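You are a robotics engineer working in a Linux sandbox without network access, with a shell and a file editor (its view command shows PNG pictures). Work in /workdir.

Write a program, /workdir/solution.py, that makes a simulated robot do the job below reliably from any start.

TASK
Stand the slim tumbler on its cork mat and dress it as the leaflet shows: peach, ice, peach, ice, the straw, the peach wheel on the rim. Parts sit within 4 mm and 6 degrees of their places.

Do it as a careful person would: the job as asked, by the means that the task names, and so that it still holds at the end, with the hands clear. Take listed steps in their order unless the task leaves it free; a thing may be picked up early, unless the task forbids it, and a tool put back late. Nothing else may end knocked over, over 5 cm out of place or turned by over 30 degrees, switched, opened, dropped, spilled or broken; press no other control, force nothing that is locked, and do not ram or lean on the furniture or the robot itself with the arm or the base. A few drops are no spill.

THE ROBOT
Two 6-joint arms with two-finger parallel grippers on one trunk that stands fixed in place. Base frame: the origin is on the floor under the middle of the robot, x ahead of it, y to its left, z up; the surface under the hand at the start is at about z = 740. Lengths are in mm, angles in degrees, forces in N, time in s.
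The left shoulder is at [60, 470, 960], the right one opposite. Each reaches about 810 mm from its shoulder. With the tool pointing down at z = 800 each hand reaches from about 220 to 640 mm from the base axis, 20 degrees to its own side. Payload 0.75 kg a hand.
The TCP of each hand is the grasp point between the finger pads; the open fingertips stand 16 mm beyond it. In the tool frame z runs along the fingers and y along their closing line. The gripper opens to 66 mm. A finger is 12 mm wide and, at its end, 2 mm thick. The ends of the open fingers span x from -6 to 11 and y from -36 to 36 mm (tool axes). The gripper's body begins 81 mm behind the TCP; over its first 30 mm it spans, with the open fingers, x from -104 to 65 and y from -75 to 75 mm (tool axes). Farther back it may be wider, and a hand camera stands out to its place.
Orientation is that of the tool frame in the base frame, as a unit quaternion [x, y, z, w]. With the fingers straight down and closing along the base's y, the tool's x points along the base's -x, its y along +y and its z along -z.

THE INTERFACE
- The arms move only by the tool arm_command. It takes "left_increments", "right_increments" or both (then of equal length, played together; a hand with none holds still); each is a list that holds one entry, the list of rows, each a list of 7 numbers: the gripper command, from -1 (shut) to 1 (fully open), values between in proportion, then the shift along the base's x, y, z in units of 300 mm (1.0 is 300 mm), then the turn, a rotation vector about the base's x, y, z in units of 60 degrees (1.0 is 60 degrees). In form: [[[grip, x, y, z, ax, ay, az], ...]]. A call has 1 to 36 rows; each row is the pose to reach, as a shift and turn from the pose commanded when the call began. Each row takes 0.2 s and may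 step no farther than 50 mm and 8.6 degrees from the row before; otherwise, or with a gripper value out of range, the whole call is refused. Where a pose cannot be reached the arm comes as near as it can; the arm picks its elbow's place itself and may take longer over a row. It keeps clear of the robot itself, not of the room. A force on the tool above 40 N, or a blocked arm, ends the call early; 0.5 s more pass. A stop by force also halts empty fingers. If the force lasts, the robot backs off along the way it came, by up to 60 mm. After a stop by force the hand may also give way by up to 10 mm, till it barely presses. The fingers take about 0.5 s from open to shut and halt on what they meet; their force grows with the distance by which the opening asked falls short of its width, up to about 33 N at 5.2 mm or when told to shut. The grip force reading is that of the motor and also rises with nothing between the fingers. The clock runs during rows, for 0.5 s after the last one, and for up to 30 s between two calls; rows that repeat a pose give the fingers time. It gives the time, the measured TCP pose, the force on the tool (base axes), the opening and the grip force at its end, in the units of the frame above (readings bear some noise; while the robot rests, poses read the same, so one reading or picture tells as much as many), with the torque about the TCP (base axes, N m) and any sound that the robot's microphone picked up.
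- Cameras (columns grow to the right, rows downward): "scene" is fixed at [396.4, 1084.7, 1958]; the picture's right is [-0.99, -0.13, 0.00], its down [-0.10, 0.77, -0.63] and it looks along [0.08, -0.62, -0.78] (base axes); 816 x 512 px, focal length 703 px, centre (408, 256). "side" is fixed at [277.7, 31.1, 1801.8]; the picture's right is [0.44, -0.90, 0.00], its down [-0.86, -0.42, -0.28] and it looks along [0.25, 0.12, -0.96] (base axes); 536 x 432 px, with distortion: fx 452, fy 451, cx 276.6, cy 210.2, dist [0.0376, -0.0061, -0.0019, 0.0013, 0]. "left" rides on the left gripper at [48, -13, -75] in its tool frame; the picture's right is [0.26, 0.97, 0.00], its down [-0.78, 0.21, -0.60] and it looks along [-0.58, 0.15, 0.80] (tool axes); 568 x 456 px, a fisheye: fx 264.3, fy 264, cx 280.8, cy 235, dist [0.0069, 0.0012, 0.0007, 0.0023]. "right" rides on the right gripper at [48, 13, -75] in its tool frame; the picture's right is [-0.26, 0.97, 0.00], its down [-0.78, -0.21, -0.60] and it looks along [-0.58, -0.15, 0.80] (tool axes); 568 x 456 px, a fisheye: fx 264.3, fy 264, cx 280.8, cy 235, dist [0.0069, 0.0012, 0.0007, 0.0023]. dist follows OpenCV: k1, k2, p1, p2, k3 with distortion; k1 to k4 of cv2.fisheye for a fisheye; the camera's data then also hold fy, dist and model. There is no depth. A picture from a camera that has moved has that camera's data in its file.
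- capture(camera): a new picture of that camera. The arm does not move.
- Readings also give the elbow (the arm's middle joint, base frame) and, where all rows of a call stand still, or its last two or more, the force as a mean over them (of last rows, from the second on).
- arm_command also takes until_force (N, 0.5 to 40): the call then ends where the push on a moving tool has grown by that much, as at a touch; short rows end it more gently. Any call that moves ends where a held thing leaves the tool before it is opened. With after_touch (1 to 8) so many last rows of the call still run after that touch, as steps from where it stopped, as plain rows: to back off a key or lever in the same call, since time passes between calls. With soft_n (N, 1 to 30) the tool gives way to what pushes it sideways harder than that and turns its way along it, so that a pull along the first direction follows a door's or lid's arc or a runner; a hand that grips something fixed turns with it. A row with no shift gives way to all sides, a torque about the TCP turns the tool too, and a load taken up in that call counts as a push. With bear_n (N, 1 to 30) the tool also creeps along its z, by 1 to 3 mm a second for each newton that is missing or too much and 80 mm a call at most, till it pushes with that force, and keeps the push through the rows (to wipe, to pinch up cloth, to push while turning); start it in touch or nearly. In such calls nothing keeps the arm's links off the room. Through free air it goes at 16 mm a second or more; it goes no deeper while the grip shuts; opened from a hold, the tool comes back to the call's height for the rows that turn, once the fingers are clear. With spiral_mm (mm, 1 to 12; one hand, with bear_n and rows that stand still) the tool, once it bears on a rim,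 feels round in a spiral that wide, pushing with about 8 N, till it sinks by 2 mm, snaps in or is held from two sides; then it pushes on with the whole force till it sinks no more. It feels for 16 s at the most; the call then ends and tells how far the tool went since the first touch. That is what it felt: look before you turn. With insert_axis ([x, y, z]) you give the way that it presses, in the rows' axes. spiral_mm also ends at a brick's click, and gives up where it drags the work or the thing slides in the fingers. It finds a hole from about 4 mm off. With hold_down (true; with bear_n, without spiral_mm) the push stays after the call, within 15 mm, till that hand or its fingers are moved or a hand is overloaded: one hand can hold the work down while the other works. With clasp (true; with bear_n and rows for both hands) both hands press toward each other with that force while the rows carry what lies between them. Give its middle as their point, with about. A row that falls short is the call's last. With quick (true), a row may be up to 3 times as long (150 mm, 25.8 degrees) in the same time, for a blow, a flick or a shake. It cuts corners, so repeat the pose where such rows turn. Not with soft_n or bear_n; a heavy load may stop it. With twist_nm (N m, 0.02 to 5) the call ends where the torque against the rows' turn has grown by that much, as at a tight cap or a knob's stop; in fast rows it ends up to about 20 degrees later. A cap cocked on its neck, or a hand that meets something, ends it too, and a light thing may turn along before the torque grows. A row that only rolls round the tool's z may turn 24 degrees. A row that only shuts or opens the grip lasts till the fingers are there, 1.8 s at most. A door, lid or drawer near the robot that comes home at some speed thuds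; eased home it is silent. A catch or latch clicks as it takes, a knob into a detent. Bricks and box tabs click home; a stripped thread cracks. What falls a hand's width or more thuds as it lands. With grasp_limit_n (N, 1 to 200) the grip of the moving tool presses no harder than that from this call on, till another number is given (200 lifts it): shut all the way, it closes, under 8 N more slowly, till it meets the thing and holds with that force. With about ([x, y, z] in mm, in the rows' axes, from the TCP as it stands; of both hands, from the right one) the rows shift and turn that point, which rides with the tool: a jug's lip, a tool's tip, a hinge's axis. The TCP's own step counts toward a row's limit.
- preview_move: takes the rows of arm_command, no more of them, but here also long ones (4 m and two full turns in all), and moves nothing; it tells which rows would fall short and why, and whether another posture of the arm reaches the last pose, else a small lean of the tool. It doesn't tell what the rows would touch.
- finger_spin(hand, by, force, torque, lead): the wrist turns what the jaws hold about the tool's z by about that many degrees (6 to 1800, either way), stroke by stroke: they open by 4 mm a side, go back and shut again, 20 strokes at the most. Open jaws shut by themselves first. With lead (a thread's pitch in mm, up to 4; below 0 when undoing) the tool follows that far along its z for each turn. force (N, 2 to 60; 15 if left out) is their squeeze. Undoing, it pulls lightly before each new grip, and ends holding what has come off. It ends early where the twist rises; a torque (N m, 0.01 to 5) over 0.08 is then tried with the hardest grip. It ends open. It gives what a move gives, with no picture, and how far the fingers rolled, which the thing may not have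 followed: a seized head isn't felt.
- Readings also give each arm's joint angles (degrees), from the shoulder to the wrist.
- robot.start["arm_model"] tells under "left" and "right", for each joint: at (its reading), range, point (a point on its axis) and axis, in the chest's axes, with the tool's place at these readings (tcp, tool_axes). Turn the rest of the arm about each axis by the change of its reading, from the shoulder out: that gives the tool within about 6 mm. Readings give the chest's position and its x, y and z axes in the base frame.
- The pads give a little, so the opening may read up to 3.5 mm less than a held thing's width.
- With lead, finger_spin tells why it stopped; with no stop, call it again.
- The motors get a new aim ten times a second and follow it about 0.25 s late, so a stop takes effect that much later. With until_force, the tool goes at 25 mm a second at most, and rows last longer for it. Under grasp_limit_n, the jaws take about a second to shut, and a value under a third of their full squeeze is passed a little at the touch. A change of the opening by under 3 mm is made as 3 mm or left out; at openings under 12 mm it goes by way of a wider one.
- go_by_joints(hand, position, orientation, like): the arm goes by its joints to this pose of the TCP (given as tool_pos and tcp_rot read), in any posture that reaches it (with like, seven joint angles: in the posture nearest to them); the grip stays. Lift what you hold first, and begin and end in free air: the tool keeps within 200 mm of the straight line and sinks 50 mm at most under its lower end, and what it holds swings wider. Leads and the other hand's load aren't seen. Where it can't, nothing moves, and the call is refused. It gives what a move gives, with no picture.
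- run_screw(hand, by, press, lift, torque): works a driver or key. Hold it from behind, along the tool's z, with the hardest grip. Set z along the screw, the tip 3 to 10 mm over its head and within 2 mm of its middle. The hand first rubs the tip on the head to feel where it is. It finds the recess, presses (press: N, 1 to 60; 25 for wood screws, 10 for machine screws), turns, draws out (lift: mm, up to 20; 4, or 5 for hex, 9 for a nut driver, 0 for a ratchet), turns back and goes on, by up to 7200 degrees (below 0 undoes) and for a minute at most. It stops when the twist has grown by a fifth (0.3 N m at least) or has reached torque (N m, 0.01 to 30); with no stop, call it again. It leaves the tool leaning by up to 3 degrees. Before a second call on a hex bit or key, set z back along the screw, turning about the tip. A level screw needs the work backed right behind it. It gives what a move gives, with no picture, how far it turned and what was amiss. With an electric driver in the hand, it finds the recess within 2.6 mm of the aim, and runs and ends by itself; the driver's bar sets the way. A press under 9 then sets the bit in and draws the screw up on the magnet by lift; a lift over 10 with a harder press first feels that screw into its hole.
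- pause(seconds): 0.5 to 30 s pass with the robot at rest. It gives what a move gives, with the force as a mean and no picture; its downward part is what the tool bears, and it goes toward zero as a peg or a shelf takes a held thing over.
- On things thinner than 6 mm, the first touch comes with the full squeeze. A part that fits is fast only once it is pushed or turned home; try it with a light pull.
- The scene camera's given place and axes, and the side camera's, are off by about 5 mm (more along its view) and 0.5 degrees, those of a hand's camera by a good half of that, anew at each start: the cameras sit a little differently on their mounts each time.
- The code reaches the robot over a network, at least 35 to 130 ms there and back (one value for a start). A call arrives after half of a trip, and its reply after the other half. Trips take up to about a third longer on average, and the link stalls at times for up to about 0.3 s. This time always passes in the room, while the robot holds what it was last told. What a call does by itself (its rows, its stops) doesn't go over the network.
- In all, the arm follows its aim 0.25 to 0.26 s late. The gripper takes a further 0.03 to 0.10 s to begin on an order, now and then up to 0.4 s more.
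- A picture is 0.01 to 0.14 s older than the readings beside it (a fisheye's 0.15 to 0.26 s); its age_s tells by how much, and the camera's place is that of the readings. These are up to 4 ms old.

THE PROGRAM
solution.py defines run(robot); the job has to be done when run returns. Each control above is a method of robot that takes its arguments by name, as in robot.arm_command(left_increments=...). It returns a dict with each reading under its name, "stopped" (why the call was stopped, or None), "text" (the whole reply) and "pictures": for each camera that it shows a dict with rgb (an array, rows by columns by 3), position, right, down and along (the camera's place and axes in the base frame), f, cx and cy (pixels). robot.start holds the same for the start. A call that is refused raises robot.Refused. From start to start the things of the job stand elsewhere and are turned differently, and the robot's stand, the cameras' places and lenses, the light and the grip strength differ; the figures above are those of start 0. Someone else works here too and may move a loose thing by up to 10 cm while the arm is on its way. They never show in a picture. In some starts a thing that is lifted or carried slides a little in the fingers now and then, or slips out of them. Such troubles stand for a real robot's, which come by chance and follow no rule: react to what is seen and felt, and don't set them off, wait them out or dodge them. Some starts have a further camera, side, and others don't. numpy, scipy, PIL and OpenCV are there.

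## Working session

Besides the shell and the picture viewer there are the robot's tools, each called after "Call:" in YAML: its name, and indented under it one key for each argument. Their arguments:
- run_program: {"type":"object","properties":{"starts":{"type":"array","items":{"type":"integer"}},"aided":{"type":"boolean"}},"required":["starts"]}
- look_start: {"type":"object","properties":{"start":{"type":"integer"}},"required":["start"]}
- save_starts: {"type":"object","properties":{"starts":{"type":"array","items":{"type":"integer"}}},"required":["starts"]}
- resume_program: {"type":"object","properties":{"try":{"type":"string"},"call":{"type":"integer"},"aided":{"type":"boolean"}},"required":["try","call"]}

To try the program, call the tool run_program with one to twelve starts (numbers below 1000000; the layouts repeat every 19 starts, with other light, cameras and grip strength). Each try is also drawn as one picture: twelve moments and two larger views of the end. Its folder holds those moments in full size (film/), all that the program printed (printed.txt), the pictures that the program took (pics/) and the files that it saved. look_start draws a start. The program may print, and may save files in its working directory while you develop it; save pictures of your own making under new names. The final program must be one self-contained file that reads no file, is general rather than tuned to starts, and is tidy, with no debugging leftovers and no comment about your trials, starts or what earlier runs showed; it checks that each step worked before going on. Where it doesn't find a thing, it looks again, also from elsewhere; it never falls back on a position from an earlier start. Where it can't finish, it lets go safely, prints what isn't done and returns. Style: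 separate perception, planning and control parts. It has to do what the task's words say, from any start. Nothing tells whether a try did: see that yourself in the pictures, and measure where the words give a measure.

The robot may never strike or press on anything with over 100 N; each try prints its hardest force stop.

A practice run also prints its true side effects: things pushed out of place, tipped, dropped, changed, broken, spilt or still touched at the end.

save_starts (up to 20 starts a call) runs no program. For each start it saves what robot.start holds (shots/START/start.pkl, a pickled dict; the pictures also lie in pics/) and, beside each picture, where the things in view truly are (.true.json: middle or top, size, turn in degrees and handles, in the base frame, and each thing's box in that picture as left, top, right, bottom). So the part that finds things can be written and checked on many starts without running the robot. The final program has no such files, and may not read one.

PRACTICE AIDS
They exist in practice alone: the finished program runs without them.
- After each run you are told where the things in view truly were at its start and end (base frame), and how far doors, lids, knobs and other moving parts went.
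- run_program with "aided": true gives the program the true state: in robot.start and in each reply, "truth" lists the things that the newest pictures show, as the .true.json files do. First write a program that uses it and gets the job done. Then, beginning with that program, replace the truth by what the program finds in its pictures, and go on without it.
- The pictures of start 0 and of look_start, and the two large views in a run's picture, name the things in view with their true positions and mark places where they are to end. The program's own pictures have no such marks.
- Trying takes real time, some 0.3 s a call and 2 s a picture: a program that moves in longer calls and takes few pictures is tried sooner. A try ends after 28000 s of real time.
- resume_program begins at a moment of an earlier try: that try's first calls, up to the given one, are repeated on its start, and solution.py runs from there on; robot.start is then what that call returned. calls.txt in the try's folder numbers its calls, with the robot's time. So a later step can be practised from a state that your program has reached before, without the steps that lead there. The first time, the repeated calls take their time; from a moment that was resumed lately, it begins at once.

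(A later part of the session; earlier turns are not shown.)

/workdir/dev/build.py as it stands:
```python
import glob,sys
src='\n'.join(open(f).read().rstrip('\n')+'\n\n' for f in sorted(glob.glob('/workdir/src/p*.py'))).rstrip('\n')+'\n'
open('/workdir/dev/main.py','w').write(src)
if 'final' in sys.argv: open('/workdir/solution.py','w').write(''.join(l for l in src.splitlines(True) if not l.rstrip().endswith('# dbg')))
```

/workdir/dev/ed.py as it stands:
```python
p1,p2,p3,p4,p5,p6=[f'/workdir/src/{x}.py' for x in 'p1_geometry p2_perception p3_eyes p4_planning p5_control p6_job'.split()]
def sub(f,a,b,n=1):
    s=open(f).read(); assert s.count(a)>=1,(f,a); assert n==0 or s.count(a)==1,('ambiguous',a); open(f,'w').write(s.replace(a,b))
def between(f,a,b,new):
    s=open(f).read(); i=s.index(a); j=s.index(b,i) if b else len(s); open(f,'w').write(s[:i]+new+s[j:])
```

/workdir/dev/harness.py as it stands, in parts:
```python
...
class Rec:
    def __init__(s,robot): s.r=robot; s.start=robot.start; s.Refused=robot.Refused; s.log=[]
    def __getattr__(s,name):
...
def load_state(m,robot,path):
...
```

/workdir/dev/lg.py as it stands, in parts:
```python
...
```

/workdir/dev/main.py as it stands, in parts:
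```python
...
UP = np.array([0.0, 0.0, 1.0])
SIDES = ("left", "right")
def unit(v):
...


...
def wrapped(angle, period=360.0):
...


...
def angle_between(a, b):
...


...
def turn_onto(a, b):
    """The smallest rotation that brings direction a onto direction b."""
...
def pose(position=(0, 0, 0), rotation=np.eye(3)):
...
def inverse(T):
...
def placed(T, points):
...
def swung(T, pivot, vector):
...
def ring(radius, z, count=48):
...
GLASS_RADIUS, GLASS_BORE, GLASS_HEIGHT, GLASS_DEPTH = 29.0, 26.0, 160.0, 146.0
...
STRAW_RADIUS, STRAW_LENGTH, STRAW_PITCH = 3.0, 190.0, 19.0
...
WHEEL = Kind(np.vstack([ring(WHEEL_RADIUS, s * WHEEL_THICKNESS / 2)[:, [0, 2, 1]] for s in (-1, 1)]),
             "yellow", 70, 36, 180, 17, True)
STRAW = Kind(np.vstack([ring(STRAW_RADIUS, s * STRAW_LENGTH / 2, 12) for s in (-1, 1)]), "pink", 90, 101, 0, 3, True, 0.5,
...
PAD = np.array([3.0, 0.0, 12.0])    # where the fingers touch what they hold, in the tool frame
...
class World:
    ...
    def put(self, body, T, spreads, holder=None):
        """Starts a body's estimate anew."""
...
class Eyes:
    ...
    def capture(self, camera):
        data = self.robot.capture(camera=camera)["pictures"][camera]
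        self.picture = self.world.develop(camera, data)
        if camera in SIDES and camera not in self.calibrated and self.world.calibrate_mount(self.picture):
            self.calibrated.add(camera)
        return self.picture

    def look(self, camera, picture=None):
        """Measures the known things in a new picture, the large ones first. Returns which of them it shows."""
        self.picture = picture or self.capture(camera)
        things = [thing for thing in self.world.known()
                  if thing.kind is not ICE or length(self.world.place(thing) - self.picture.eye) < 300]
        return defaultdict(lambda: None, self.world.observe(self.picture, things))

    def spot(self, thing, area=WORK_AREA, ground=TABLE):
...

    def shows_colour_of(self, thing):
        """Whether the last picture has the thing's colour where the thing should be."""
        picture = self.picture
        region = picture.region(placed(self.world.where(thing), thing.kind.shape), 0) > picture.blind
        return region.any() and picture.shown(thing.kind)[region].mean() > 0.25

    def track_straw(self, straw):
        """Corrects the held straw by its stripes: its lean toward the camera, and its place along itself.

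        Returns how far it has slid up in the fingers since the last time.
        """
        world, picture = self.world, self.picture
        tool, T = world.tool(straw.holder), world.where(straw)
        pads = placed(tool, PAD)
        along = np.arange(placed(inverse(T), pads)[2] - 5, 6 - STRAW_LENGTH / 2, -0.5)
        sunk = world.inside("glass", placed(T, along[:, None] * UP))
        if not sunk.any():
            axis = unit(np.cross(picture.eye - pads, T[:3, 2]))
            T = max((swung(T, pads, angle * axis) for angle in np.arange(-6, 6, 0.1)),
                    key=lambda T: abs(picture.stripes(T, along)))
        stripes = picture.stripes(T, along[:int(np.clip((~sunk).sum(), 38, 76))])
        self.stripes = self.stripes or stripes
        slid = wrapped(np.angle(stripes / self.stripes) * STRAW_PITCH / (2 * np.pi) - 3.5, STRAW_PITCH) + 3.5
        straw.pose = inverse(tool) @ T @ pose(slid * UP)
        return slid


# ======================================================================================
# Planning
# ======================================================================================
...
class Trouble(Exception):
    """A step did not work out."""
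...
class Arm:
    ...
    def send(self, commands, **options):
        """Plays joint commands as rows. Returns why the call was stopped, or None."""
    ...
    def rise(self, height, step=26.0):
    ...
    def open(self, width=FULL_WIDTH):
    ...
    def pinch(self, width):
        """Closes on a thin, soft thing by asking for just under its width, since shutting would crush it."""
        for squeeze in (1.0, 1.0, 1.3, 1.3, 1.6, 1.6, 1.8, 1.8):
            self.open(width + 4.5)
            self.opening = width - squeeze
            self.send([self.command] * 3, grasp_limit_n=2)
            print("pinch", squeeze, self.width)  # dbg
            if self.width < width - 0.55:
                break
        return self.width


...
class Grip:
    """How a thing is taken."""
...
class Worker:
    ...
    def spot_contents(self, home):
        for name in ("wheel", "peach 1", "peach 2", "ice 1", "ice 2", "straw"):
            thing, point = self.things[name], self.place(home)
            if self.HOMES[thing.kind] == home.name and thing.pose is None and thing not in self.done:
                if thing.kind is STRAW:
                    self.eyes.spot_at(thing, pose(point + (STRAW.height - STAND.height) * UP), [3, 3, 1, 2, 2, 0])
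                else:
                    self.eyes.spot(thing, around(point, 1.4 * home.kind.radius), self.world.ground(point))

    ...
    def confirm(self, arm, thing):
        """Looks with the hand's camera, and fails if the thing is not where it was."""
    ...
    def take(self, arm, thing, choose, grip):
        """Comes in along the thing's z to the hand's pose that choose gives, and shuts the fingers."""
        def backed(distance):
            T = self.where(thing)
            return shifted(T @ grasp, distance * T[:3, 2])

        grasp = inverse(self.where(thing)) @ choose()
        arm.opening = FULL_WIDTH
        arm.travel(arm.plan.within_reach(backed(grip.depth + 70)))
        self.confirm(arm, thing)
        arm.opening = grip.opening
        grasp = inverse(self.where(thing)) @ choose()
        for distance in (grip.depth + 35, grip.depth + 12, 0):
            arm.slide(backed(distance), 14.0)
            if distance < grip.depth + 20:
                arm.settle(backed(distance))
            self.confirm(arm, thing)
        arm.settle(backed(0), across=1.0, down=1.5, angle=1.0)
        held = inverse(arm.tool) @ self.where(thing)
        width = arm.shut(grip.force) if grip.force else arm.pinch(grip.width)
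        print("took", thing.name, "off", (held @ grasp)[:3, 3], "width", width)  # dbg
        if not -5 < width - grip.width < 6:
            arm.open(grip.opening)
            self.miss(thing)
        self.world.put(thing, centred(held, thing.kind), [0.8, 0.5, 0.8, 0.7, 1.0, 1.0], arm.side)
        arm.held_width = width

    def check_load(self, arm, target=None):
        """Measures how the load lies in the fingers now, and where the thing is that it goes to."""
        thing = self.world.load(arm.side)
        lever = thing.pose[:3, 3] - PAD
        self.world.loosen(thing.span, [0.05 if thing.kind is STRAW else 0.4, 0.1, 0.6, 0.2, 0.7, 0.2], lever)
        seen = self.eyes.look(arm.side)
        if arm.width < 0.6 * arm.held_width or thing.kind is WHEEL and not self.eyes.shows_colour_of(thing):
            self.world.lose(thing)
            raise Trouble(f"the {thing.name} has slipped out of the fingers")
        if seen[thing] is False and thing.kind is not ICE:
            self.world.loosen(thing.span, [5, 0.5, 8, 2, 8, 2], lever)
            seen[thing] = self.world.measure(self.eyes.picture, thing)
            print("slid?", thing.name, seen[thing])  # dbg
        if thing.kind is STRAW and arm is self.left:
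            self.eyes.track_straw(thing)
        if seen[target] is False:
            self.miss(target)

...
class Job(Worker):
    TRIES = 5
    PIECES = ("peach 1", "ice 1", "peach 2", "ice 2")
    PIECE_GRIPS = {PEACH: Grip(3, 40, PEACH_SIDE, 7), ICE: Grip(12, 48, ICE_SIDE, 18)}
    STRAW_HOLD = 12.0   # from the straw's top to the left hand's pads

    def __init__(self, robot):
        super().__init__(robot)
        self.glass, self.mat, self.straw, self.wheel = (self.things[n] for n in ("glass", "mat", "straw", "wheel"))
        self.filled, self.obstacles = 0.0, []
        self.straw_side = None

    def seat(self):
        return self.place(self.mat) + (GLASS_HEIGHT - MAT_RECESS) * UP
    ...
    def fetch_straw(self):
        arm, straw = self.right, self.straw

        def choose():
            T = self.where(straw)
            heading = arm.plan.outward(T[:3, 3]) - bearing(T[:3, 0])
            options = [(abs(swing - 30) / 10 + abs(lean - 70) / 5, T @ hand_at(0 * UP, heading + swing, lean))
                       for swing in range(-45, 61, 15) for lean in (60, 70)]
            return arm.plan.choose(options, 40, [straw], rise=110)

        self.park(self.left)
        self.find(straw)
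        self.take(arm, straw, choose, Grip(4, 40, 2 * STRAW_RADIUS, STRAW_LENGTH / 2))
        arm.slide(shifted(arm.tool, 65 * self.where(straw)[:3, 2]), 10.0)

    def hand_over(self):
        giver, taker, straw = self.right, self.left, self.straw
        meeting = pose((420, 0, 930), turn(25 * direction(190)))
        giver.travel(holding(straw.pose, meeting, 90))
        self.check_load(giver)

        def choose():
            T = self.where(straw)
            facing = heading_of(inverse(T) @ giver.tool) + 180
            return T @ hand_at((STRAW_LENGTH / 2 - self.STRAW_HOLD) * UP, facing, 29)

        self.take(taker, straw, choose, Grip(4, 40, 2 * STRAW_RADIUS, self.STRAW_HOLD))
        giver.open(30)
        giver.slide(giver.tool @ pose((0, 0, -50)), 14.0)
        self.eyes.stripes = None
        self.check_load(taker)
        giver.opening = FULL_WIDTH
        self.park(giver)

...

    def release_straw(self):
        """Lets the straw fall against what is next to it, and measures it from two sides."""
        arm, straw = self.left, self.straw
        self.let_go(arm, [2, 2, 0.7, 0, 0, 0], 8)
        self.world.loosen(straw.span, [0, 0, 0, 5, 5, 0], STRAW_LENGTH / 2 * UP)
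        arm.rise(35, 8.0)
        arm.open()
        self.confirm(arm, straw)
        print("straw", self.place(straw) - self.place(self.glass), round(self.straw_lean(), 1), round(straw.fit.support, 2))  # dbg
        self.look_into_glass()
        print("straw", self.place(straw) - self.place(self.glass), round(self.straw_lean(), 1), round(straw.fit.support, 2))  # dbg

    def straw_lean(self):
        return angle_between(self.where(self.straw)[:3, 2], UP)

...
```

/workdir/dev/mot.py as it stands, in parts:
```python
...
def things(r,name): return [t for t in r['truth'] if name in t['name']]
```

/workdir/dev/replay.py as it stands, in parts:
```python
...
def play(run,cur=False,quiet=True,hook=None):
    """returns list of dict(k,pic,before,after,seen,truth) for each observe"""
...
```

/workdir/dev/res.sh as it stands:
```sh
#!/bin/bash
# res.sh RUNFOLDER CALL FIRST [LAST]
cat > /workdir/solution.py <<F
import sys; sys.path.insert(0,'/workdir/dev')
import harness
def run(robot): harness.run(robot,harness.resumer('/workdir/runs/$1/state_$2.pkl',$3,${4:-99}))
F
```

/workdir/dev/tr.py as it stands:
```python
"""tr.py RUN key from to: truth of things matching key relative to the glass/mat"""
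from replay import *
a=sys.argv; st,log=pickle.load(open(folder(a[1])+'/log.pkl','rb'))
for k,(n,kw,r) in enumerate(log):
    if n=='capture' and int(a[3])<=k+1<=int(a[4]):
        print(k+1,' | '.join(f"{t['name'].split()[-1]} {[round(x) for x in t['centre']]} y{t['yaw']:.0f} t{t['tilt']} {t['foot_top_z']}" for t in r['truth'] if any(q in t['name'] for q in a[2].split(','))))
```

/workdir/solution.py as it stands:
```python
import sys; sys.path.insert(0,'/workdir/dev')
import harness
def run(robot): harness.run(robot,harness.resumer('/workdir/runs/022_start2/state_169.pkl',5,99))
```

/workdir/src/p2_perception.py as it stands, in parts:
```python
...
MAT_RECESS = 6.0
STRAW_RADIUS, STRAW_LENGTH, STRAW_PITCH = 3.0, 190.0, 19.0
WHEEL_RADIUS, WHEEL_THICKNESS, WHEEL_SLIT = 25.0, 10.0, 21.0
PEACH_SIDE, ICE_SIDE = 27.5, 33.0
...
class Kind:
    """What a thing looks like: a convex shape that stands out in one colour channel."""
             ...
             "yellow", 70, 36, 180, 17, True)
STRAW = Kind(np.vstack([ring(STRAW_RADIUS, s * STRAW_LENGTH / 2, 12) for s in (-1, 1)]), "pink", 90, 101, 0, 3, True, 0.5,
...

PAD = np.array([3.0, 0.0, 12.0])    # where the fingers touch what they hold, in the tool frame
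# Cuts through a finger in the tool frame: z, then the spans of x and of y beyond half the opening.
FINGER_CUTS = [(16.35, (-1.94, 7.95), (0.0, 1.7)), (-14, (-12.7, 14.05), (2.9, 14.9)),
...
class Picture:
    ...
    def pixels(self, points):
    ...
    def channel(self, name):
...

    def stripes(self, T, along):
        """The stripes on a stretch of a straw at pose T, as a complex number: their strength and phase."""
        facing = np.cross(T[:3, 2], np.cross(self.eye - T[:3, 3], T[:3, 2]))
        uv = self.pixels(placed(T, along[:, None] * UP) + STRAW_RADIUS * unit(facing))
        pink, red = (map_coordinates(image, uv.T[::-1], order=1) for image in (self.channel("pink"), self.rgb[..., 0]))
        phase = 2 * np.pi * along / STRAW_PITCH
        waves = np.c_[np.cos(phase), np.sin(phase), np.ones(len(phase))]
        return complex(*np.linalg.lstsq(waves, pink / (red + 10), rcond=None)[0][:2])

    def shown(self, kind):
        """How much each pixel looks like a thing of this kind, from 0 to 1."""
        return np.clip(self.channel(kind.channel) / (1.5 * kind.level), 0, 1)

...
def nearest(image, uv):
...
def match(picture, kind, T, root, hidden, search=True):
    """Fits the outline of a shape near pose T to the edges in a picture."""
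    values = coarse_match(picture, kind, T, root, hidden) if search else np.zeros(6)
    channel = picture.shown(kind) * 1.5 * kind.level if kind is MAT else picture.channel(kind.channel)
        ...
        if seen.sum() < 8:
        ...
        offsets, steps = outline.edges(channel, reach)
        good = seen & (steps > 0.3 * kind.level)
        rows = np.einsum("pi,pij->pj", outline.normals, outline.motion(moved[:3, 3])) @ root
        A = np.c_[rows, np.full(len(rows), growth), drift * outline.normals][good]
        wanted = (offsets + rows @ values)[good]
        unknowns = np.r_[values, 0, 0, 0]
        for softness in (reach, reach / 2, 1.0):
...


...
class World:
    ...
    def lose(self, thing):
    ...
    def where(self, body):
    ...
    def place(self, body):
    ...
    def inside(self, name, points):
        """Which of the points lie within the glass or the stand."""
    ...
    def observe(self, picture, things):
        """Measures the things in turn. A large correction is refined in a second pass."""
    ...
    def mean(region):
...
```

View /workdir/tmp/a.png

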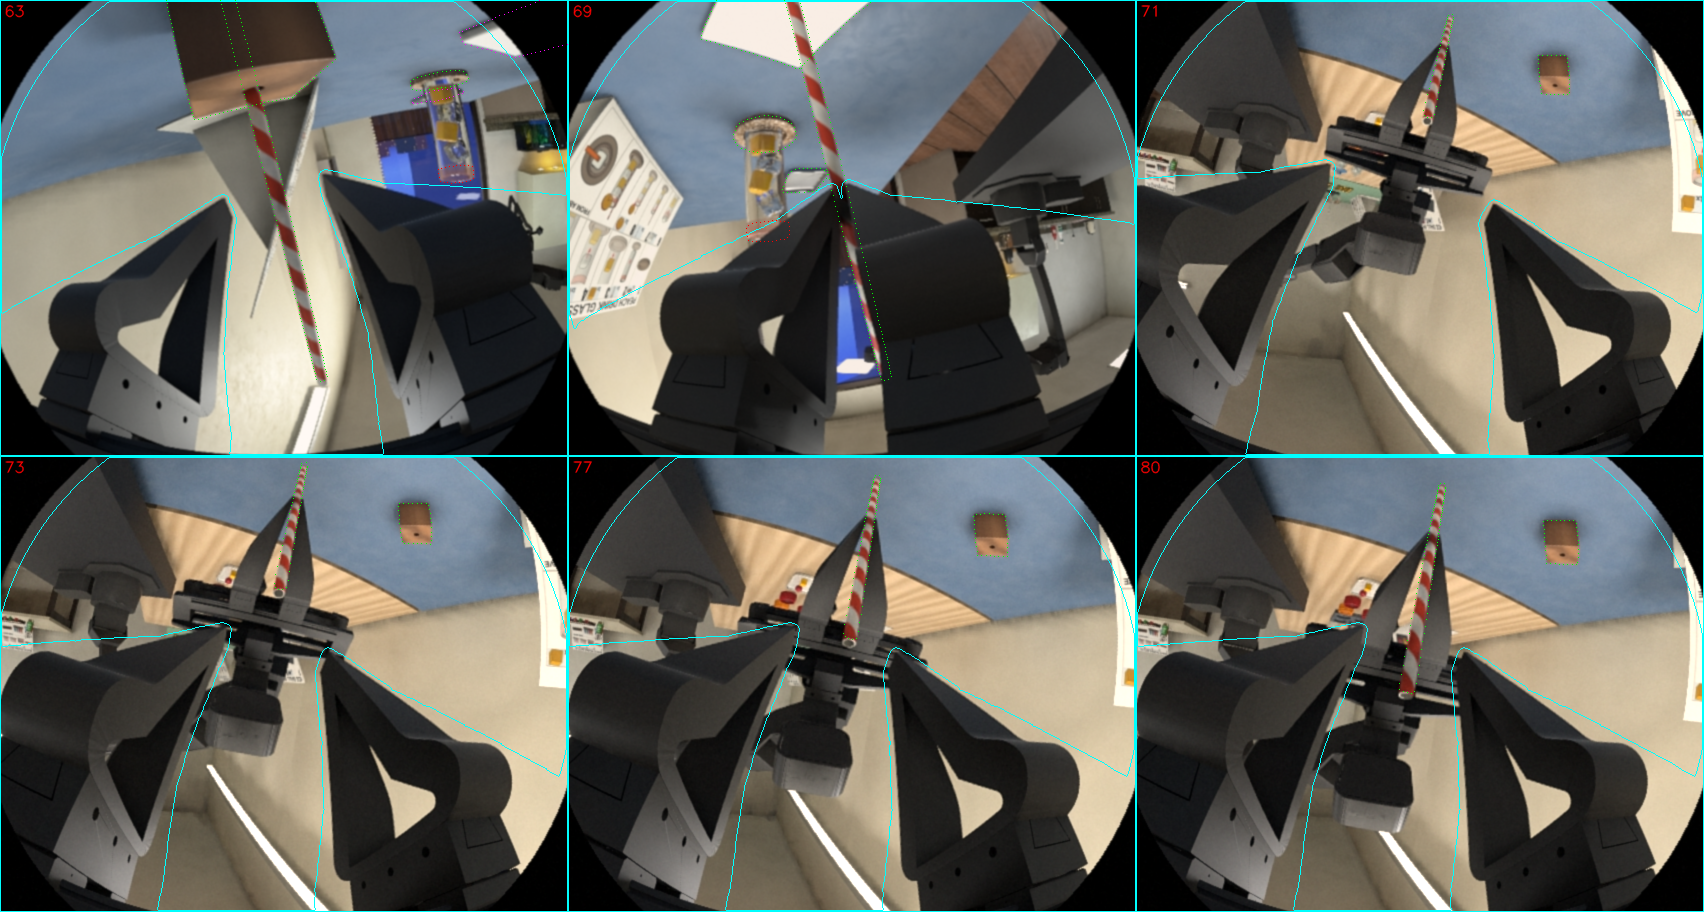

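```bash
cd /workdir/dev && cat > e6.py <<'E'
from ed import *
between(p2,'STRAW = Kind(','\nPAD = np.array','''STRAW = Kind(np.vstack([ring(STRIPE_RADIUS, s * STRAW_LENGTH / 2, 12) for s in (-1, 1)]), "pink", 90, 101, 0, 3, True,
             share=0.5, bulk=np.vstack([ring(STRAW_RADIUS, z * STRAW_LENGTH, 4) for z in np.linspace(-0.5, 0.5, 39)]))
STRAW_END = replace(STRAW, shape=np.vstack([ring(STRIPE_RADIUS, STRAW_LENGTH / 2 - z, 12) for z in (0, 65)]))
''')
sub(p2,'''STRAW_RADIUS, STRAW_LENGTH, STRAW_PITCH = 3.0, 190.0, 19.0
''','''STRAW_RADIUS, STRAW_LENGTH = 3.0, 190.0
STRIPE_RADIUS, STRIPE_PITCH = 2.5, 19.0     # the straw's stripes, as the pictures show them
''')
sub(p2,'along / STRAW_PITCH','along / STRIPE_PITCH')
sub(p2,'''        good = seen & (steps > 0.3 * kind.level)
''','''        good = seen & (steps > 0.3 * kind.level)
        if kind.share < 1:      # stripes don't show where the ends are
            heights = placed(inverse(moved), outline.points)[:, 2]
            good &= (heights > kind.shape[:, 2].min() + 0.01) & (heights < kind.shape[:, 2].max() - 0.01)
''')
between(p3,'    def track_straw(self, straw):',None,'''    def track_straw(self, straw):
        """Corrects the held straw by its stripes: its lean toward the camera, and its slide in the fingers."""
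        world, picture = self.world, self.picture
        tool, T = world.tool(straw.holder), world.where(straw)
        pads = placed(tool, PAD)
        gripped = placed(inverse(T), pads)[2]
        along = np.arange(STRAW_LENGTH / 2 - 10, 6 - STRAW_LENGTH / 2, -0.5)
        points = placed(T, along[:, None] * UP)
        sunk = world.inside("glass", points)
        clear = (nearest(picture.blind, picture.pixels(points)) == 0) & (abs(along - gripped) > 5) & ~sunk
        if picture.camera == "left" and not sunk.any() and clear.sum() > 150:
            axis = unit(np.cross(picture.eye - pads, T[:3, 2]))
            T = max((swung(T, pads, angle * axis) for angle in np.arange(-6, 6, 0.1)),
                    key=lambda T: abs(picture.stripes(T, along[clear])))
        below = along[clear & (along < gripped)][:76]
        if picture.camera == straw.holder and len(below) > 30:
            stripes = picture.stripes(T, below)
            self.stripes = self.stripes or stripes
            likely = 3.5 if sunk.any() else -3.5
            slid = np.angle(stripes / self.stripes) * STRIPE_PITCH / (2 * np.pi)
            T = T @ pose((likely + wrapped(slid - likely, STRIPE_PITCH)) * UP)
        straw.pose = inverse(tool) @ T
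''')
sub(p3,'''        return defaultdict(lambda: None, self.world.observe(self.picture, things))
''','''        seen = defaultdict(lambda: None, self.world.observe(self.picture, things))
        straw = self.world.things["straw"]
        if straw.holder is not None and camera in SIDES and seen[straw] is not False:
            self.track_straw(straw)
        return seen
''')
sub(p3,'''        if camera in SIDES and camera not in''','''        if camera in SIDES and camera not in''')
sub(p6,'''        if thing.kind is STRAW and arm is self.left:
            self.eyes.track_straw(thing)
''','')
sub(p6,'''        arm.held_width = width
''','''        arm.held_width = width
        if thing.kind is STRAW:
            self.eyes.stripes = None
            self.check_load(arm)
''')
sub(p6,'''        self.eyes.stripes = None
        self.check_load(taker)
''','')
sub(p6,'[3, 3, 1, 2, 2, 0])','[3, 3, 0.3, 2, 2, 0])')
E
python e6.py; python build.py; ./res.sh 024_start2 50 6; sed -i 's/^    def __init__(s,robot): s.r=robot/    def __init__(s,robot): s.r=robot/' harness.py; sed -n '48,51p' ../runs/024_start2/calls.txt; wc -l ../runs/024_start2/calls.txt
```

```text
48 67.4 s arm_command
49 68.4 s arm_command
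50 69.5 s arm_command
51 69.6 s capture
357 ../runs/024_start2/calls.txt
```

Call:
resume_program:
  try: "024_start2"
  call: 219
  aided: true

```text
start 2: the program ran to its end; ended at 496 s after 147 calls; force stops 0; side effects: pg straw broken; picture: runs/025_start2/film.png
truly, at the start (base frame, mm): rimmed cork mat middle [547.0, 239.0, 745.0], turned -102.0 degrees; slim sugared tumbler middle [469.0, 361.0, 820.0], turned -86.0 degrees; peach piece middle [451.0, 75.0, 764.0], turned -128.0 degrees; ice block middle [571.0, 510.0, 760.0], turned -110.0 degrees; peach piece middle [449.0, 8.0, 764.0], turned -148.0 degrees; ice block middle [543.0, 458.0, 760.0], turned -124.0 degrees; peach wheel middle [387.0, -12.0, 786.0], turned -140.0 degrees; striped straw middle [626.0, -135.0, 841.0], turned -140.0 degrees; steel ice pan middle [559.0, 484.0, 746.0], turned -118.0 degrees; garnish board middle [425.0, 20.0, 761.0], turned -140.0 degrees
truly, at the end (base frame, mm): rimmed cork mat middle [547.0, 239.0, 745.0], turned -102.0 degrees; slim sugared tumbler middle [549.0, 238.0, 825.0], turned -96.0 degrees; peach piece middle [555.0, 235.0, 831.0], turned -119.0 degrees; ice block middle [543.0, 240.0, 863.0], turned -111.0 degrees; ice block middle [544.0, 242.0, 804.0], turned -49.0 degrees; peach wheel middle [387.0, -12.0, 786.0], turned -140.0 degrees; striped straw middle [546.0, 260.0, 853.0], turned -50.0 degrees; garnish board middle [425.0, 20.0, 761.0], turned -140.0 degrees; wooden straw stand middle [626.0, -132.0, 765.0], turned -140.0 degrees; steel ice pan middle [559.0, 484.0, 746.0], turned -118.0 degrees
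[90] Trying again, as the straw is not where it was.
[105] Trying again, as the straw is not to be found.
[119] Trying again, as the straw is not to be found.
[133] Trying again, as the straw is not to be found.
[147] Trying again, as the straw is not to be found.
[147] Not done: the straw, the wheel
calls 147 pics 59 cpu 12
```

```bash
cd /workdir/dev && cat ../runs/025_start2/dbg.txt | cut -c1-150; python tr.py 25 striped 78 400 | cut -c1-80 | uniq -f1
```

```text
[21] took straw off [ 1.5  0.3 -0.1] width 5.5
[43] took straw off [-0.1 -0.9  0. ] width 2.9
[47] gap 56.0 [3.5 9.  5.4 2. ]
[60]   straw 9.0 8.8 slid 0.3 1.0
[62]   straw 20.5 20.3 slid 0.5 1.0
[64]   straw 32.0 29.7 slid 0.6 1.0
[66]   straw 43.5 42.0 slid 0.5 1.0
[68]   straw 55.0 55.6 slid 0.4 1.0
[70]   straw 66.5 65.1 slid 0.7 1.0
[72]   straw 78.0 76.2 slid 0.6 1.0
[74]   straw 89.5 88.5 slid 0.6 1.0
[76]   straw 101.0 99.5 slid 0.7 1.0
[78]   straw 112.5 111.1 slid 1.1 1.0
[80]   straw 124.0 122.1 slid 1.2 1.0
[82]   straw 135.5 134.5 slid 2.0 1.0
[84]   straw 147.0 143.5 slid 2.1 1.0
[86]   straw 150.0 147.1 slid 2.4 1.0
[90] Trying again, as the straw is not where it was.
[105] Trying again, as the straw is not to be found.
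[119] Trying again, as the straw is not to be found.
[133] Trying again, as the straw is not to be found.
[147] Trying again, as the straw is not to be found.
[147] Not done: the straw, the wheel
78 straw [559, 258, 891] y-50 t2 [796.0, 986.0]
80 straw [559, 258, 880] y-50 t2 [785.0, 975.0]
82 straw [559, 258, 866] y-50 t1 [771.0, 961.0]
84 straw [559, 258, 858] y-50 t2 [763.0, 953.0]
86 straw [559, 258, 854] y-50 t2 [759.0, 949.0]
90 straw [546, 260, 853] y-50 t8 [759.0, 948.0]
```

```bash
cd /workdir/dev && python lg.py 25 19 24 right; python lg.py 25 40 46; python lg.py 24 64 68 right; python lg.py 24 82 86;  python lg.py 21/4 410 413 right; python lg.py 12 1 500 | grep -B1 -A2 "lim 4" | tail -12;  python lg.py 12 1 500 right| grep -B1 -A2 "open 0.0 lim [0-9]" | tail -12; grep -h "side effects" ../runs/01[23]*/printed.txt | head
```

```text
19 t311.6 rows 2 open 40.0 lim None [625.2, -144.5, 851.4] F [-2.2, -1.5, -1.4] w 39.9 ff 0.0 
20 t315.1 rows 3 open 0.0 lim 4 [626.5, -143.1, 855.4] F [1.2, -0.2, 0.4] w 5.5 ff 2.6 
21 t316.1 rows 2 open 0.0 lim None [626.5, -143.1, 855.5] F [1.3, 0.7, -1.1] w 5.5 ff 3.9 
22 capture right
23 t318.8 rows 9 open 0.0 lim None [625.8, -145.5, 919.3] F [8.6, 3.3, -7.1] w 5.5 ff 3.6 
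24 t322.7 rows 16 open 0.0 lim None [413.1, 0.4, 948.5] F [9.5, 9.8, -4.1] w 5.5 ff 3.2 
40 t341.7 rows 2 open 40.0 lim None [404.5, 48.2, 1017.8] F [-8.0, 6.8, -2.1] w 41.6 ff 0.1 
41 t342.7 rows 2 open 40.0 lim None [404.5, 48.1, 1021.1] F [8.2, -5.4, -2.4] w 41.6 ff 0.1 
42 t346.9 rows 3 open 0.0 lim 4 [404.5, 47.6, 1022.5] F [6.4, -4.0, -0.2] w 2.9 ff 4.4 
43 t348.0 rows 2 open 0.0 lim None [404.5, 47.6, 1022.7] F [5.8, -2.8, -0.8] w 2.9 ff 4.3 
44 capture left
45 t349.5 rows 1 open nan lim None [404.1, 47.9, 1023.1] F [6.1, -2.8, -1.2] w 2.9 ff 4.2 
46 t351.4 rows 1 open nan lim None [404.1, 47.8, 1023.4] F [4.4, -3.5, -0.4] w 2.9 ff 4.5 
64 t307.0 rows 2 open 40.0 lim None [623.8, -146.7, 845.6] F [3.9, -0.1, -5.3] w 39.9 ff 0.1 
65 t311.2 rows 3 open 0.0 lim 4 [624.3, -146.1, 846.5] F [5.3, 2.5, 0.5] w 4.6 ff 4.9 
66 t312.2 rows 2 open 0.0 lim None [624.4, -145.9, 846.9] F [7.4, 1.8, 0.2] w 4.6 ff 4.8 
67 t314.6 rows 9 open 0.0 lim None [624.3, -145.0, 909.8] F [6.9, 2.8, -7.3] w 4.6 ff 4.8 
68 t318.6 rows 16 open 0.0 lim None [412.5, -3.4, 948.7] F [8.4, 7.8, -4.3] w 4.6 ff 4.6 
82 t335.6 rows 2 open 40.0 lim None [404.6, 47.9, 1025.9] F [10.9, -7.7, 0.2] w 39.9 ff 0.1 
83 t338.8 rows 3 open 0.0 lim 4 [405.0, 48.8, 1026.2] F [7.8, -5.0, 0.0] w 4.6 ff 3.6 
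84 t339.8 rows 2 open 0.0 lim None [404.9, 48.8, 1026.4] F [6.2, -5.1, 0.1] w 4.6 ff 3.0 
85 t341.1 rows 1 open nan lim None [404.9, 48.8, 1026.5] F [5.9, -4.0, -0.1] w 4.6 ff 3.7 
86 t342.9 rows 1 open nan lim None [404.8, 48.9, 1026.7] F [7.2, -5.4, -0.1] w 4.6 ff 3.8 
410 t455.7 rows 2 open 40.0 lim None [572.6, -195.7, 844.3] F [0.0, 0.7, -7.2] w 40.1 ff 0.0 
411 t459.1 rows 3 open 0.0 lim 4 [573.0, -195.1, 845.7] F [-0.8, -1.1, 0.1] w 4.8 ff 5.2 
412 t460.0 rows 2 open 0.0 lim None [573.2, -195.1, 846.1] F [0.3, -1.1, 0.5] w 4.8 ff 5.5 
413 t462.4 rows 9 open 0.0 lim None [576.0, -194.7, 911.7] F [0.1, -0.1, -7.4] w 4.8 ff 4.9 
230 t283.5 rows 1 open nan lim None [393.3, 483.2, 1021.6] F [4.2, 0.1, 0.4] w 66.0 ff 0.0 
231 t287.4 rows 1 open nan lim 4 [392.9, 483.1, 1021.7] F [3.4, 0.6, -0.5] w 66.0 ff 0.0 
232 t288.3 rows 1 open nan lim None [392.9, 483.1, 1021.8] F [3.4, 0.4, -0.5] w 66.0 ff 0.1 
233 t290.7 rows 1 open nan lim None [392.9, 483.1, 1021.8] F [2.7, -1.4, -0.1] w 66.0 ff 0.1 
--
253 t314.8 rows 2 open 40.0 lim None [402.4, 46.9, 1017.4] F [-0.1, 0.4, 3.1] w 39.3 ff 0.1 
254 t318.7 rows 3 open 0.0 lim 4 [401.4, 46.4, 1016.4] F [-2.5, 2.1, 3.3] w 4.5 ff 5.8 
255 t319.6 rows 2 open 0.0 lim None [401.3, 46.3, 1016.4] F [-2.7, 1.5, 3.2] w 4.5 ff 6.1 
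256 t320.8 rows 1 open nan lim None [401.4, 46.4, 1015.3] F [-1.9, 1.0, 1.1] w 4.5 ff 5.9 
230 t283.5 rows 2 open 40.0 lim None [617.3, -102.6, 854.8] F [9.1, 3.3, -8.5] w 39.9 ff 0.0 
231 t287.4 rows 3 open 0.0 lim 4 [617.8, -101.9, 856.9] F [7.3, 2.3, 0.1] w 4.8 ff 4.9 
232 t288.3 rows 2 open 0.0 lim None [617.8, -101.9, 857.2] F [7.2, 2.6, -0.6] w 4.8 ff 4.5 
233 t290.7 rows 9 open 0.0 lim None [618.8, -101.5, 919.0] F [1.6, 2.0, -7.1] w 4.8 ff 4.3 
```

```bash
cd /workdir/dev && cat > x_straw.py <<'E'
import sys; sys.path.insert(0,'/workdir/dev')
import harness, numpy as np
class Fin(Exception): pass
def entry(r):
    import main as m
    J=harness.load_state(m,r,'/workdir/runs/024_start2/state_50.pkl'); arm=J.right
    def shut(f):
        for ask in (5.5,5,4.5,4,3.5,3,2.5,2,1.5,1):
            o=[]
            for frm,lim in ((12,2),(12,2),(12,4),(12,4),(16,3),(16,3)):
                arm.open(frm); w0=arm.width; arm.opening=ask; arm.send([arm.command]*3,grasp_limit_n=lim); rep=r.log[-1][2]
                o.append(f"{w0:.1f}>{arm.width:.1f}/{rep['right_finger_force']:.1f}")
            print('ask',ask,*o)
            if arm.width<3.3: break
        arm.open(); raise Fin
    arm.shut=shut
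    try: J.fetch_straw()
    except Fin: pass
def run(robot): harness.run(robot,entry)
E
cp x_straw.py ../solution.py
```

```text
(no output)
```

Call:
resume_program:
  try: "024_start2"
  call: 219
  aided: true

```text
start 2: the program ran to its end; ended at 410 s after 88 calls; force stops 0; side effects: pg straw broken; picture: runs/026_start2/film.png
truly, at the start (base frame, mm): rimmed cork mat middle [547.0, 239.0, 745.0], turned -102.0 degrees; slim sugared tumbler middle [469.0, 361.0, 820.0], turned -86.0 degrees; peach piece middle [451.0, 75.0, 764.0], turned -128.0 degrees; ice block middle [571.0, 510.0, 760.0], turned -110.0 degrees; peach piece middle [449.0, 8.0, 764.0], turned -148.0 degrees; ice block middle [543.0, 458.0, 760.0], turned -124.0 degrees; peach wheel middle [387.0, -12.0, 786.0], turned -140.0 degrees; striped straw middle [626.0, -135.0, 841.0], turned -140.0 degrees; steel ice pan middle [559.0, 484.0, 746.0], turned -118.0 degrees; garnish board middle [425.0, 20.0, 761.0], turned -140.0 degrees
truly, at the end (base frame, mm): rimmed cork mat middle [547.0, 239.0, 745.0], turned -102.0 degrees; slim sugared tumbler middle [549.0, 238.0, 825.0], turned -96.0 degrees; peach piece middle [555.0, 235.0, 831.0], turned -119.0 degrees; ice block middle [543.0, 240.0, 863.0], turned -111.0 degrees; peach wheel middle [387.0, -12.0, 786.0], turned -140.0 degrees; striped straw middle [625.0, -136.0, 841.0], turned -154.0 degrees; wooden straw stand middle [626.0, -131.0, 765.0], turned -141.0 degrees; garnish board middle [425.0, 20.0, 761.0], turned -140.0 degrees; steel ice pan middle [559.0, 484.0, 746.0], turned -118.0 degrees; leaflet middle [854.0, 183.0, 873.0], turned -118.0 degrees
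ask 5.5 12.0>5.2/0.4 12.4>5.0/1.6 12.2>6.5/0.2 12.6>5.2/1.5 16.2>6.3/0.1 16.4>5.2/0.1
ask 5 12.2>5.0/1.3 12.2>5.0/0.8 12.0>5.0/1.4 12.0>5.0/0.9 16.0>4.8/1.4 16.0>4.8/2.0
ask 4.5 11.8>4.6/0.4 11.8>4.6/2.3 11.5>5.5/0.0 12.4>4.4/0.6 15.5>5.2/0.0 16.2>4.2/2.3
ask 4 12.4>4.2/2.6 12.4>4.2/1.7 12.4>4.4/1.2 12.4>4.2/1.6 16.4>4.2/1.7 16.4>4.2/2.1
ask 3.5 12.4>3.8/8.0 11.8>4.2/3.6 12.2>3.8/8.1 11.8>4.2/3.7 16.2>3.8/9.0 15.8>4.2/3.7
  STOP stopped in row 3 (right hand): the held thing left the tool; the commanded pose is now the measured one
ask 3 12.2>3.1/3.4 12.2>3.1/3.6 12.2>3.1/3.3 12.2>3.1/3.6 16.2>3.1/3.6 16.2>3.1/2.9
calls 88 pics 5 cpu 1
```

```bash
cd /workdir/dev && python - <<'E'
from replay import *
m,S,log=play('25',False)
for s in S:
    if s['k'] in (90,):
        W=s['after']; t=W.things['straw']; print(s['seen'],t.fit.visible,t.fit.support,t.fit.values,t.fit.contrast, W.where(t))
E
python show.py 25 "[86,90]" 2 1.45 
```

```text
{'mat': None, 'glass': True, 'board': None, 'pan': True, 'stand': True, 'wheel': None, 'straw': False} 1.0 0.34375 [ 0.  -0.  -0.   0.6 -0.2  0.6] 0.17677003145217896 [[ -0.1  -1.   -0.  570.8]
 [  1.   -0.1  -0.1 259.9]
 [  0.1  -0.    1.  854.4]
 [  0.    0.    0.    1. ]]
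```

View /workdir/tmp/a.png

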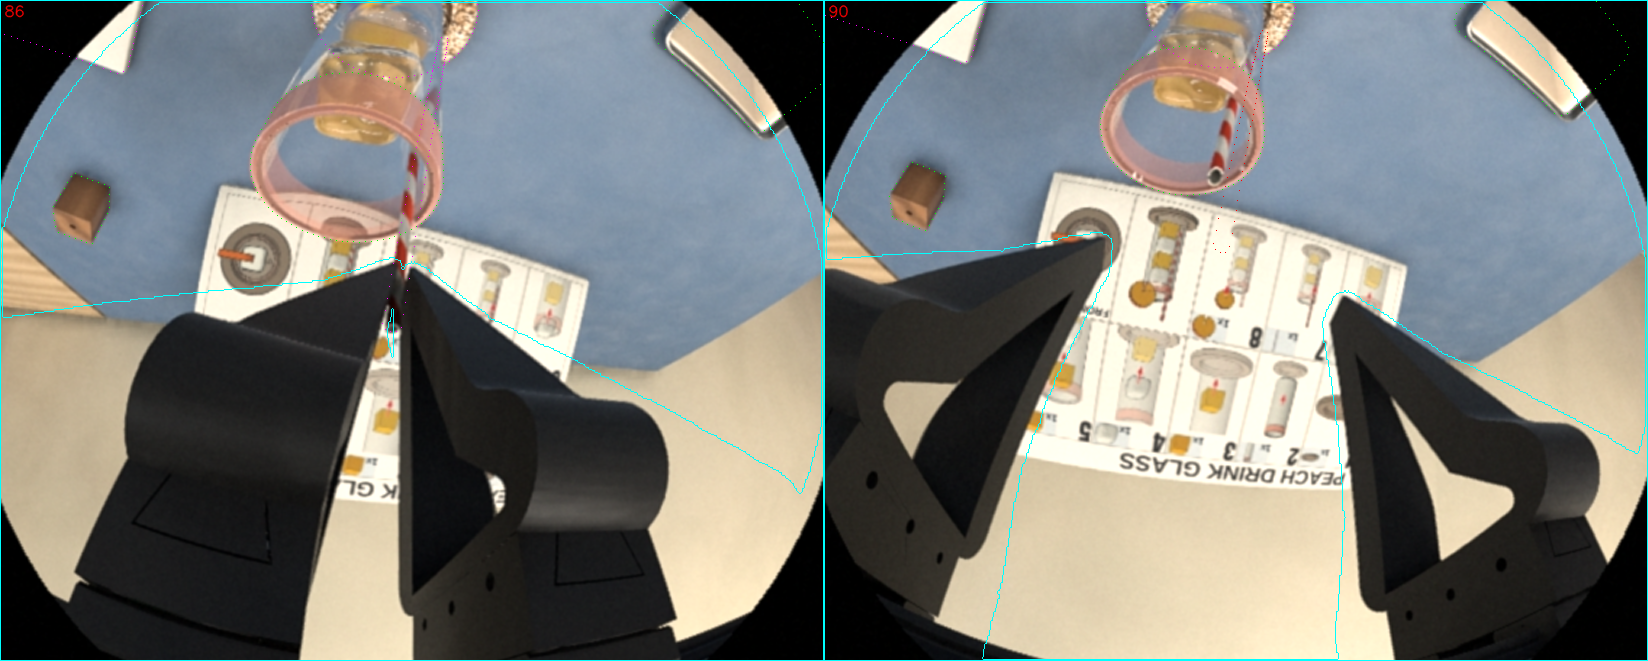

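```bash
cd /workdir/dev && cat > e7.py <<'E'
from ed import *
between(p2,'    def stripes(self, T, along):','    def shown(self','''    def redness(self, origins, axes, along):
        """How red straws with these origins and axes would be, at these distances along them."""
        origins, axes = np.broadcast_arrays(origins, axes)
        facing = unit(np.cross(axes, np.cross(self.eye - origins, axes)))
        uv = self.pixels((origins + STRAW_RADIUS * facing)[..., None, :] + along[:, None] * axes[..., None, :])
        pink, red = (map_coordinates(image, [uv[..., 1], uv[..., 0]], order=1)
                     for image in (self.channel("pink"), self.rgb[..., 0]))
        return pink / (red + 10)

    def stripes(self, origins, axes, along):
        """The stripes on such straws as complex numbers: their strength and phase."""
        phase = 2 * np.pi * along / STRIPE_PITCH
        waves = np.linalg.pinv(np.c_[np.cos(phase), np.sin(phase), np.ones(len(phase))])
        return self.redness(origins, axes, along) @ (waves[0] + 1j * waves[1])

''')
sub(p3,'key=lambda T: abs(picture.stripes(T, along[clear])))','key=lambda T: abs(picture.stripes(T[:3, 3], T[:3, 2], along[clear])))')
sub(p3,'picture.stripes(T, below)','picture.stripes(T[:3, 3], T[:3, 2], below)')
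between(p3,'    def shows_colour_of(self, thing):','    def track_straw','''    def spot_straw_in_glass(self, straw, tip):
        """Searches the last picture for the straw, which stands on this point in the glass."""
        world, picture = self.world, self.picture
        grid = np.stack(np.meshgrid(*[np.arange(-25, 25, 0.7)] * 2, [0]), -1).reshape(-1, 3)
        axes = unit(world.place(world.things["glass"]) + grid[np.linalg.norm(grid, axis=1) < GLASS_BORE - 1] - tip)
        scores = (abs(picture.stripes(tip, axes, STRAW_LENGTH - np.arange(3 * STRIPE_PITCH)))
                  - 0.5 * picture.redness(tip, axes, STRAW_LENGTH + np.arange(2, 14)).mean(1))
        axis = axes[np.argmax(scores)]
        print("straw in glass", round(scores.max(), 2), round(angle_between(axis, UP), 1), tip + 95 * axis - world.place(world.things["glass"]))  # dbg
        if scores.max() > 0.12:
            world.put(straw, pose(tip + STRAW_LENGTH / 2 * axis, turn_onto(UP, axis)), [2, 2, 0.5, 1, 1, 0])
        return scores.max() > 0.12

    def shows_load(self, thing):
        """Whether the last picture has the colour of a held thing next to the pads."""
        picture, world = self.picture, self.world
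        points = placed(world.where(thing), thing.kind.bulk)
        near = points[np.linalg.norm(points - placed(world.tool(thing.holder), PAD), axis=1) < 40]
        region = picture.region(near, 0) > picture.blind
        print("load", thing.name, round(picture.shown(thing.kind)[region].mean(), 2))  # dbg
        return region.any() and picture.shown(thing.kind)[region].mean() > 0.3 * thing.kind.share

''')
sub(p6,'''or thing.kind is WHEEL and not self.eyes.shows_colour_of(thing):''','''or thing.kind in (WHEEL, STRAW) and not self.eyes.shows_load(thing):''')
between(p6,'    def release_straw(self):','    def straw_lean','''    def release_straw(self):
        """Lets the straw fall against what is next to it, and finds how it has come to rest."""
        arm, straw = self.left, self.straw
        tip = placed(self.where(straw), -STRAW_LENGTH / 2 * UP)
        tip[2] = self.place(self.glass)[2] - GLASS_DEPTH
        arm.open(14)
        self.world.lose(straw)
        arm.rise(35, 8.0)
        arm.open()
        self.confirm(arm, self.glass)
        if not self.eyes.spot_straw_in_glass(straw, tip):
            raise Trouble("the straw is not in the glass")

''')
sub(p6,'Grip(4, 40, 2 * STRAW_RADIUS, self.STRAW_HOLD)','self.STRAW_GRIP',0)
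sub(p6,'Grip(4, 40, 2 * STRAW_RADIUS, STRAW_LENGTH / 2)','replace(self.STRAW_GRIP, depth=STRAW_LENGTH / 2)')
sub(p6,'''    STRAW_HOLD = 12.0   # from the straw's top to the left hand's pads
''','''    STRAW_GRIP = Grip(None, 40, 5.3, 12)
''')
sub(p6,'self.STRAW_HOLD','self.STRAW_GRIP.depth',0)
sub(p5,'self.open(width + 4.5)','self.open(max(width + 4.5, 12))')
sub(p5,'(1.0, 1.0, 1.3, 1.3, 1.6, 1.6, 1.8, 1.8)','(1.0, 1.0, 1.3, 1.3, 1.3, 1.6, 1.6, 1.6)')
E
python e7.py; python build.py; ./res.sh 024_start2 50 6
```

```text
(no output)
```

Call:
resume_program:
  try: "024_start2"
  call: 219
  aided: true

```text
start 2: the program ran to its end; ended at 476 s after 149 calls; force stops 0; side effects: none; picture: runs/027_start2/film.png
truly, at the start (base frame, mm): rimmed cork mat middle [547.0, 239.0, 745.0], turned -102.0 degrees; slim sugared tumbler middle [469.0, 361.0, 820.0], turned -86.0 degrees; peach piece middle [451.0, 75.0, 764.0], turned -128.0 degrees; ice block middle [571.0, 510.0, 760.0], turned -110.0 degrees; peach piece middle [449.0, 8.0, 764.0], turned -148.0 degrees; ice block middle [543.0, 458.0, 760.0], turned -124.0 degrees; peach wheel middle [387.0, -12.0, 786.0], turned -140.0 degrees; striped straw middle [626.0, -135.0, 841.0], turned -140.0 degrees; steel ice pan middle [559.0, 484.0, 746.0], turned -118.0 degrees; garnish board middle [425.0, 20.0, 761.0], turned -140.0 degrees
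truly, at the end (base frame, mm): rimmed cork mat middle [547.0, 239.0, 745.0], turned -102.0 degrees; slim sugared tumbler middle [549.0, 238.0, 825.0], turned -96.0 degrees; peach piece middle [555.0, 235.0, 831.0], turned -120.0 degrees; ice block middle [543.0, 240.0, 863.0], turned -111.0 degrees; peach wheel middle [529.0, 221.0, 909.0], turned 42.0 degrees; striped straw middle [558.0, 260.0, 854.0], turned -53.0 degrees; steel ice pan middle [559.0, 484.0, 746.0], turned -118.0 degrees; peach cube middle [349.0, -549.0, 753.0], turned -105.0 degrees; cocktail cherry middle [396.0, -561.0, 753.0], turned -78.0 degrees; square fruit dish middle [366.0, -579.0, 746.0], turned -105.0 degrees; peach cube middle [383.0, -609.0, 753.0], turned -87.0 degrees; wooden straw stand middle [627.0, -132.0, 765.0], turned -140.0 degrees
calls 149 pics 43 cpu 9
```

```bash
cd /workdir/dev && grep -v "  straw [1-9][0-9]\.\|load" ../runs/027_start2/dbg.txt | cut -c1-150;  grep load ../runs/027_start2/dbg.txt | awk '{printf $4" "}'; python tr.py 27 striped 78 400 | cut -c1-80 | uniq -f1
```

```text
[19] pinch 1.0 5.0
[21] pinch 1.0 4.8
[23] pinch 1.3 4.6
[23] took straw off [-1.2  1.  -0.6] width 4.6
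[41] pinch 1.0 4.8
[43] pinch 1.0 4.6
[43] took straw off [-1.1 -0.9 -0.9] width 4.6
[47] gap 56.0 [3.5 9.  5.4 2. ]
[64]   straw 9.0 7.1 slid 0.1 1.03
[81]   straw 101.0 98.2 slid 2.1 1.03
[83]   straw 112.5 110.8 slid 2.7 1.03
[85]   straw 124.0 120.6 slid 2.8 1.03
[87]   straw 135.5 131.4 slid 3.2 1.03
[89]   straw 147.0 142.3 slid 3.7 1.03
[93] straw in glass 0.32 3.3 [ 14.5  23.3 -51.2]
[114] pinch 1.0 8.2
[114] took wheel off [-0.   0.7  0.8] width 8.2
[125]   wheel 27 [ 6.1  0.1 21.8] 0.56 0.86
[130]   wheel 27 [ 6.   0.2 22. ] 0.56 0.91
[136]   wheel 13 [ 6.3  0.1 21.7] 0.56 0.91
[139]   wheel 4 [ 6.5  0.2 21.9] 0.56 0.95
[147] wheel 221.0 401.0 [-0.1  0.3 -0.2] [ 0.7 -0.7 -0. ]
0.21 0.28 0.25 0.24 0.25 0.24 0.24 0.23 0.23 0.24 0.24 0.23 0.23 0.23 0.22 0.22 0.22 0.21 0.21 0.22 0.79 0.63 0.65 0.66 0.66 0.68 79 straw [557, 259, 910] y-53 t1 [815.0, 1005.0]
81 straw [557, 258, 899] y-52 t1 [804.0, 994.0]
83 straw [557, 258, 886] y-52 t1 [791.0, 982.0]
85 straw [557, 258, 877] y-53 t1 [782.0, 972.0]
87 straw [557, 259, 865] y-53 t1 [770.0, 960.0]
89 straw [557, 258, 854] y-53 t1 [759.0, 949.0]
93 straw [558, 260, 854] y-53 t0 [759.0, 949.0]
```

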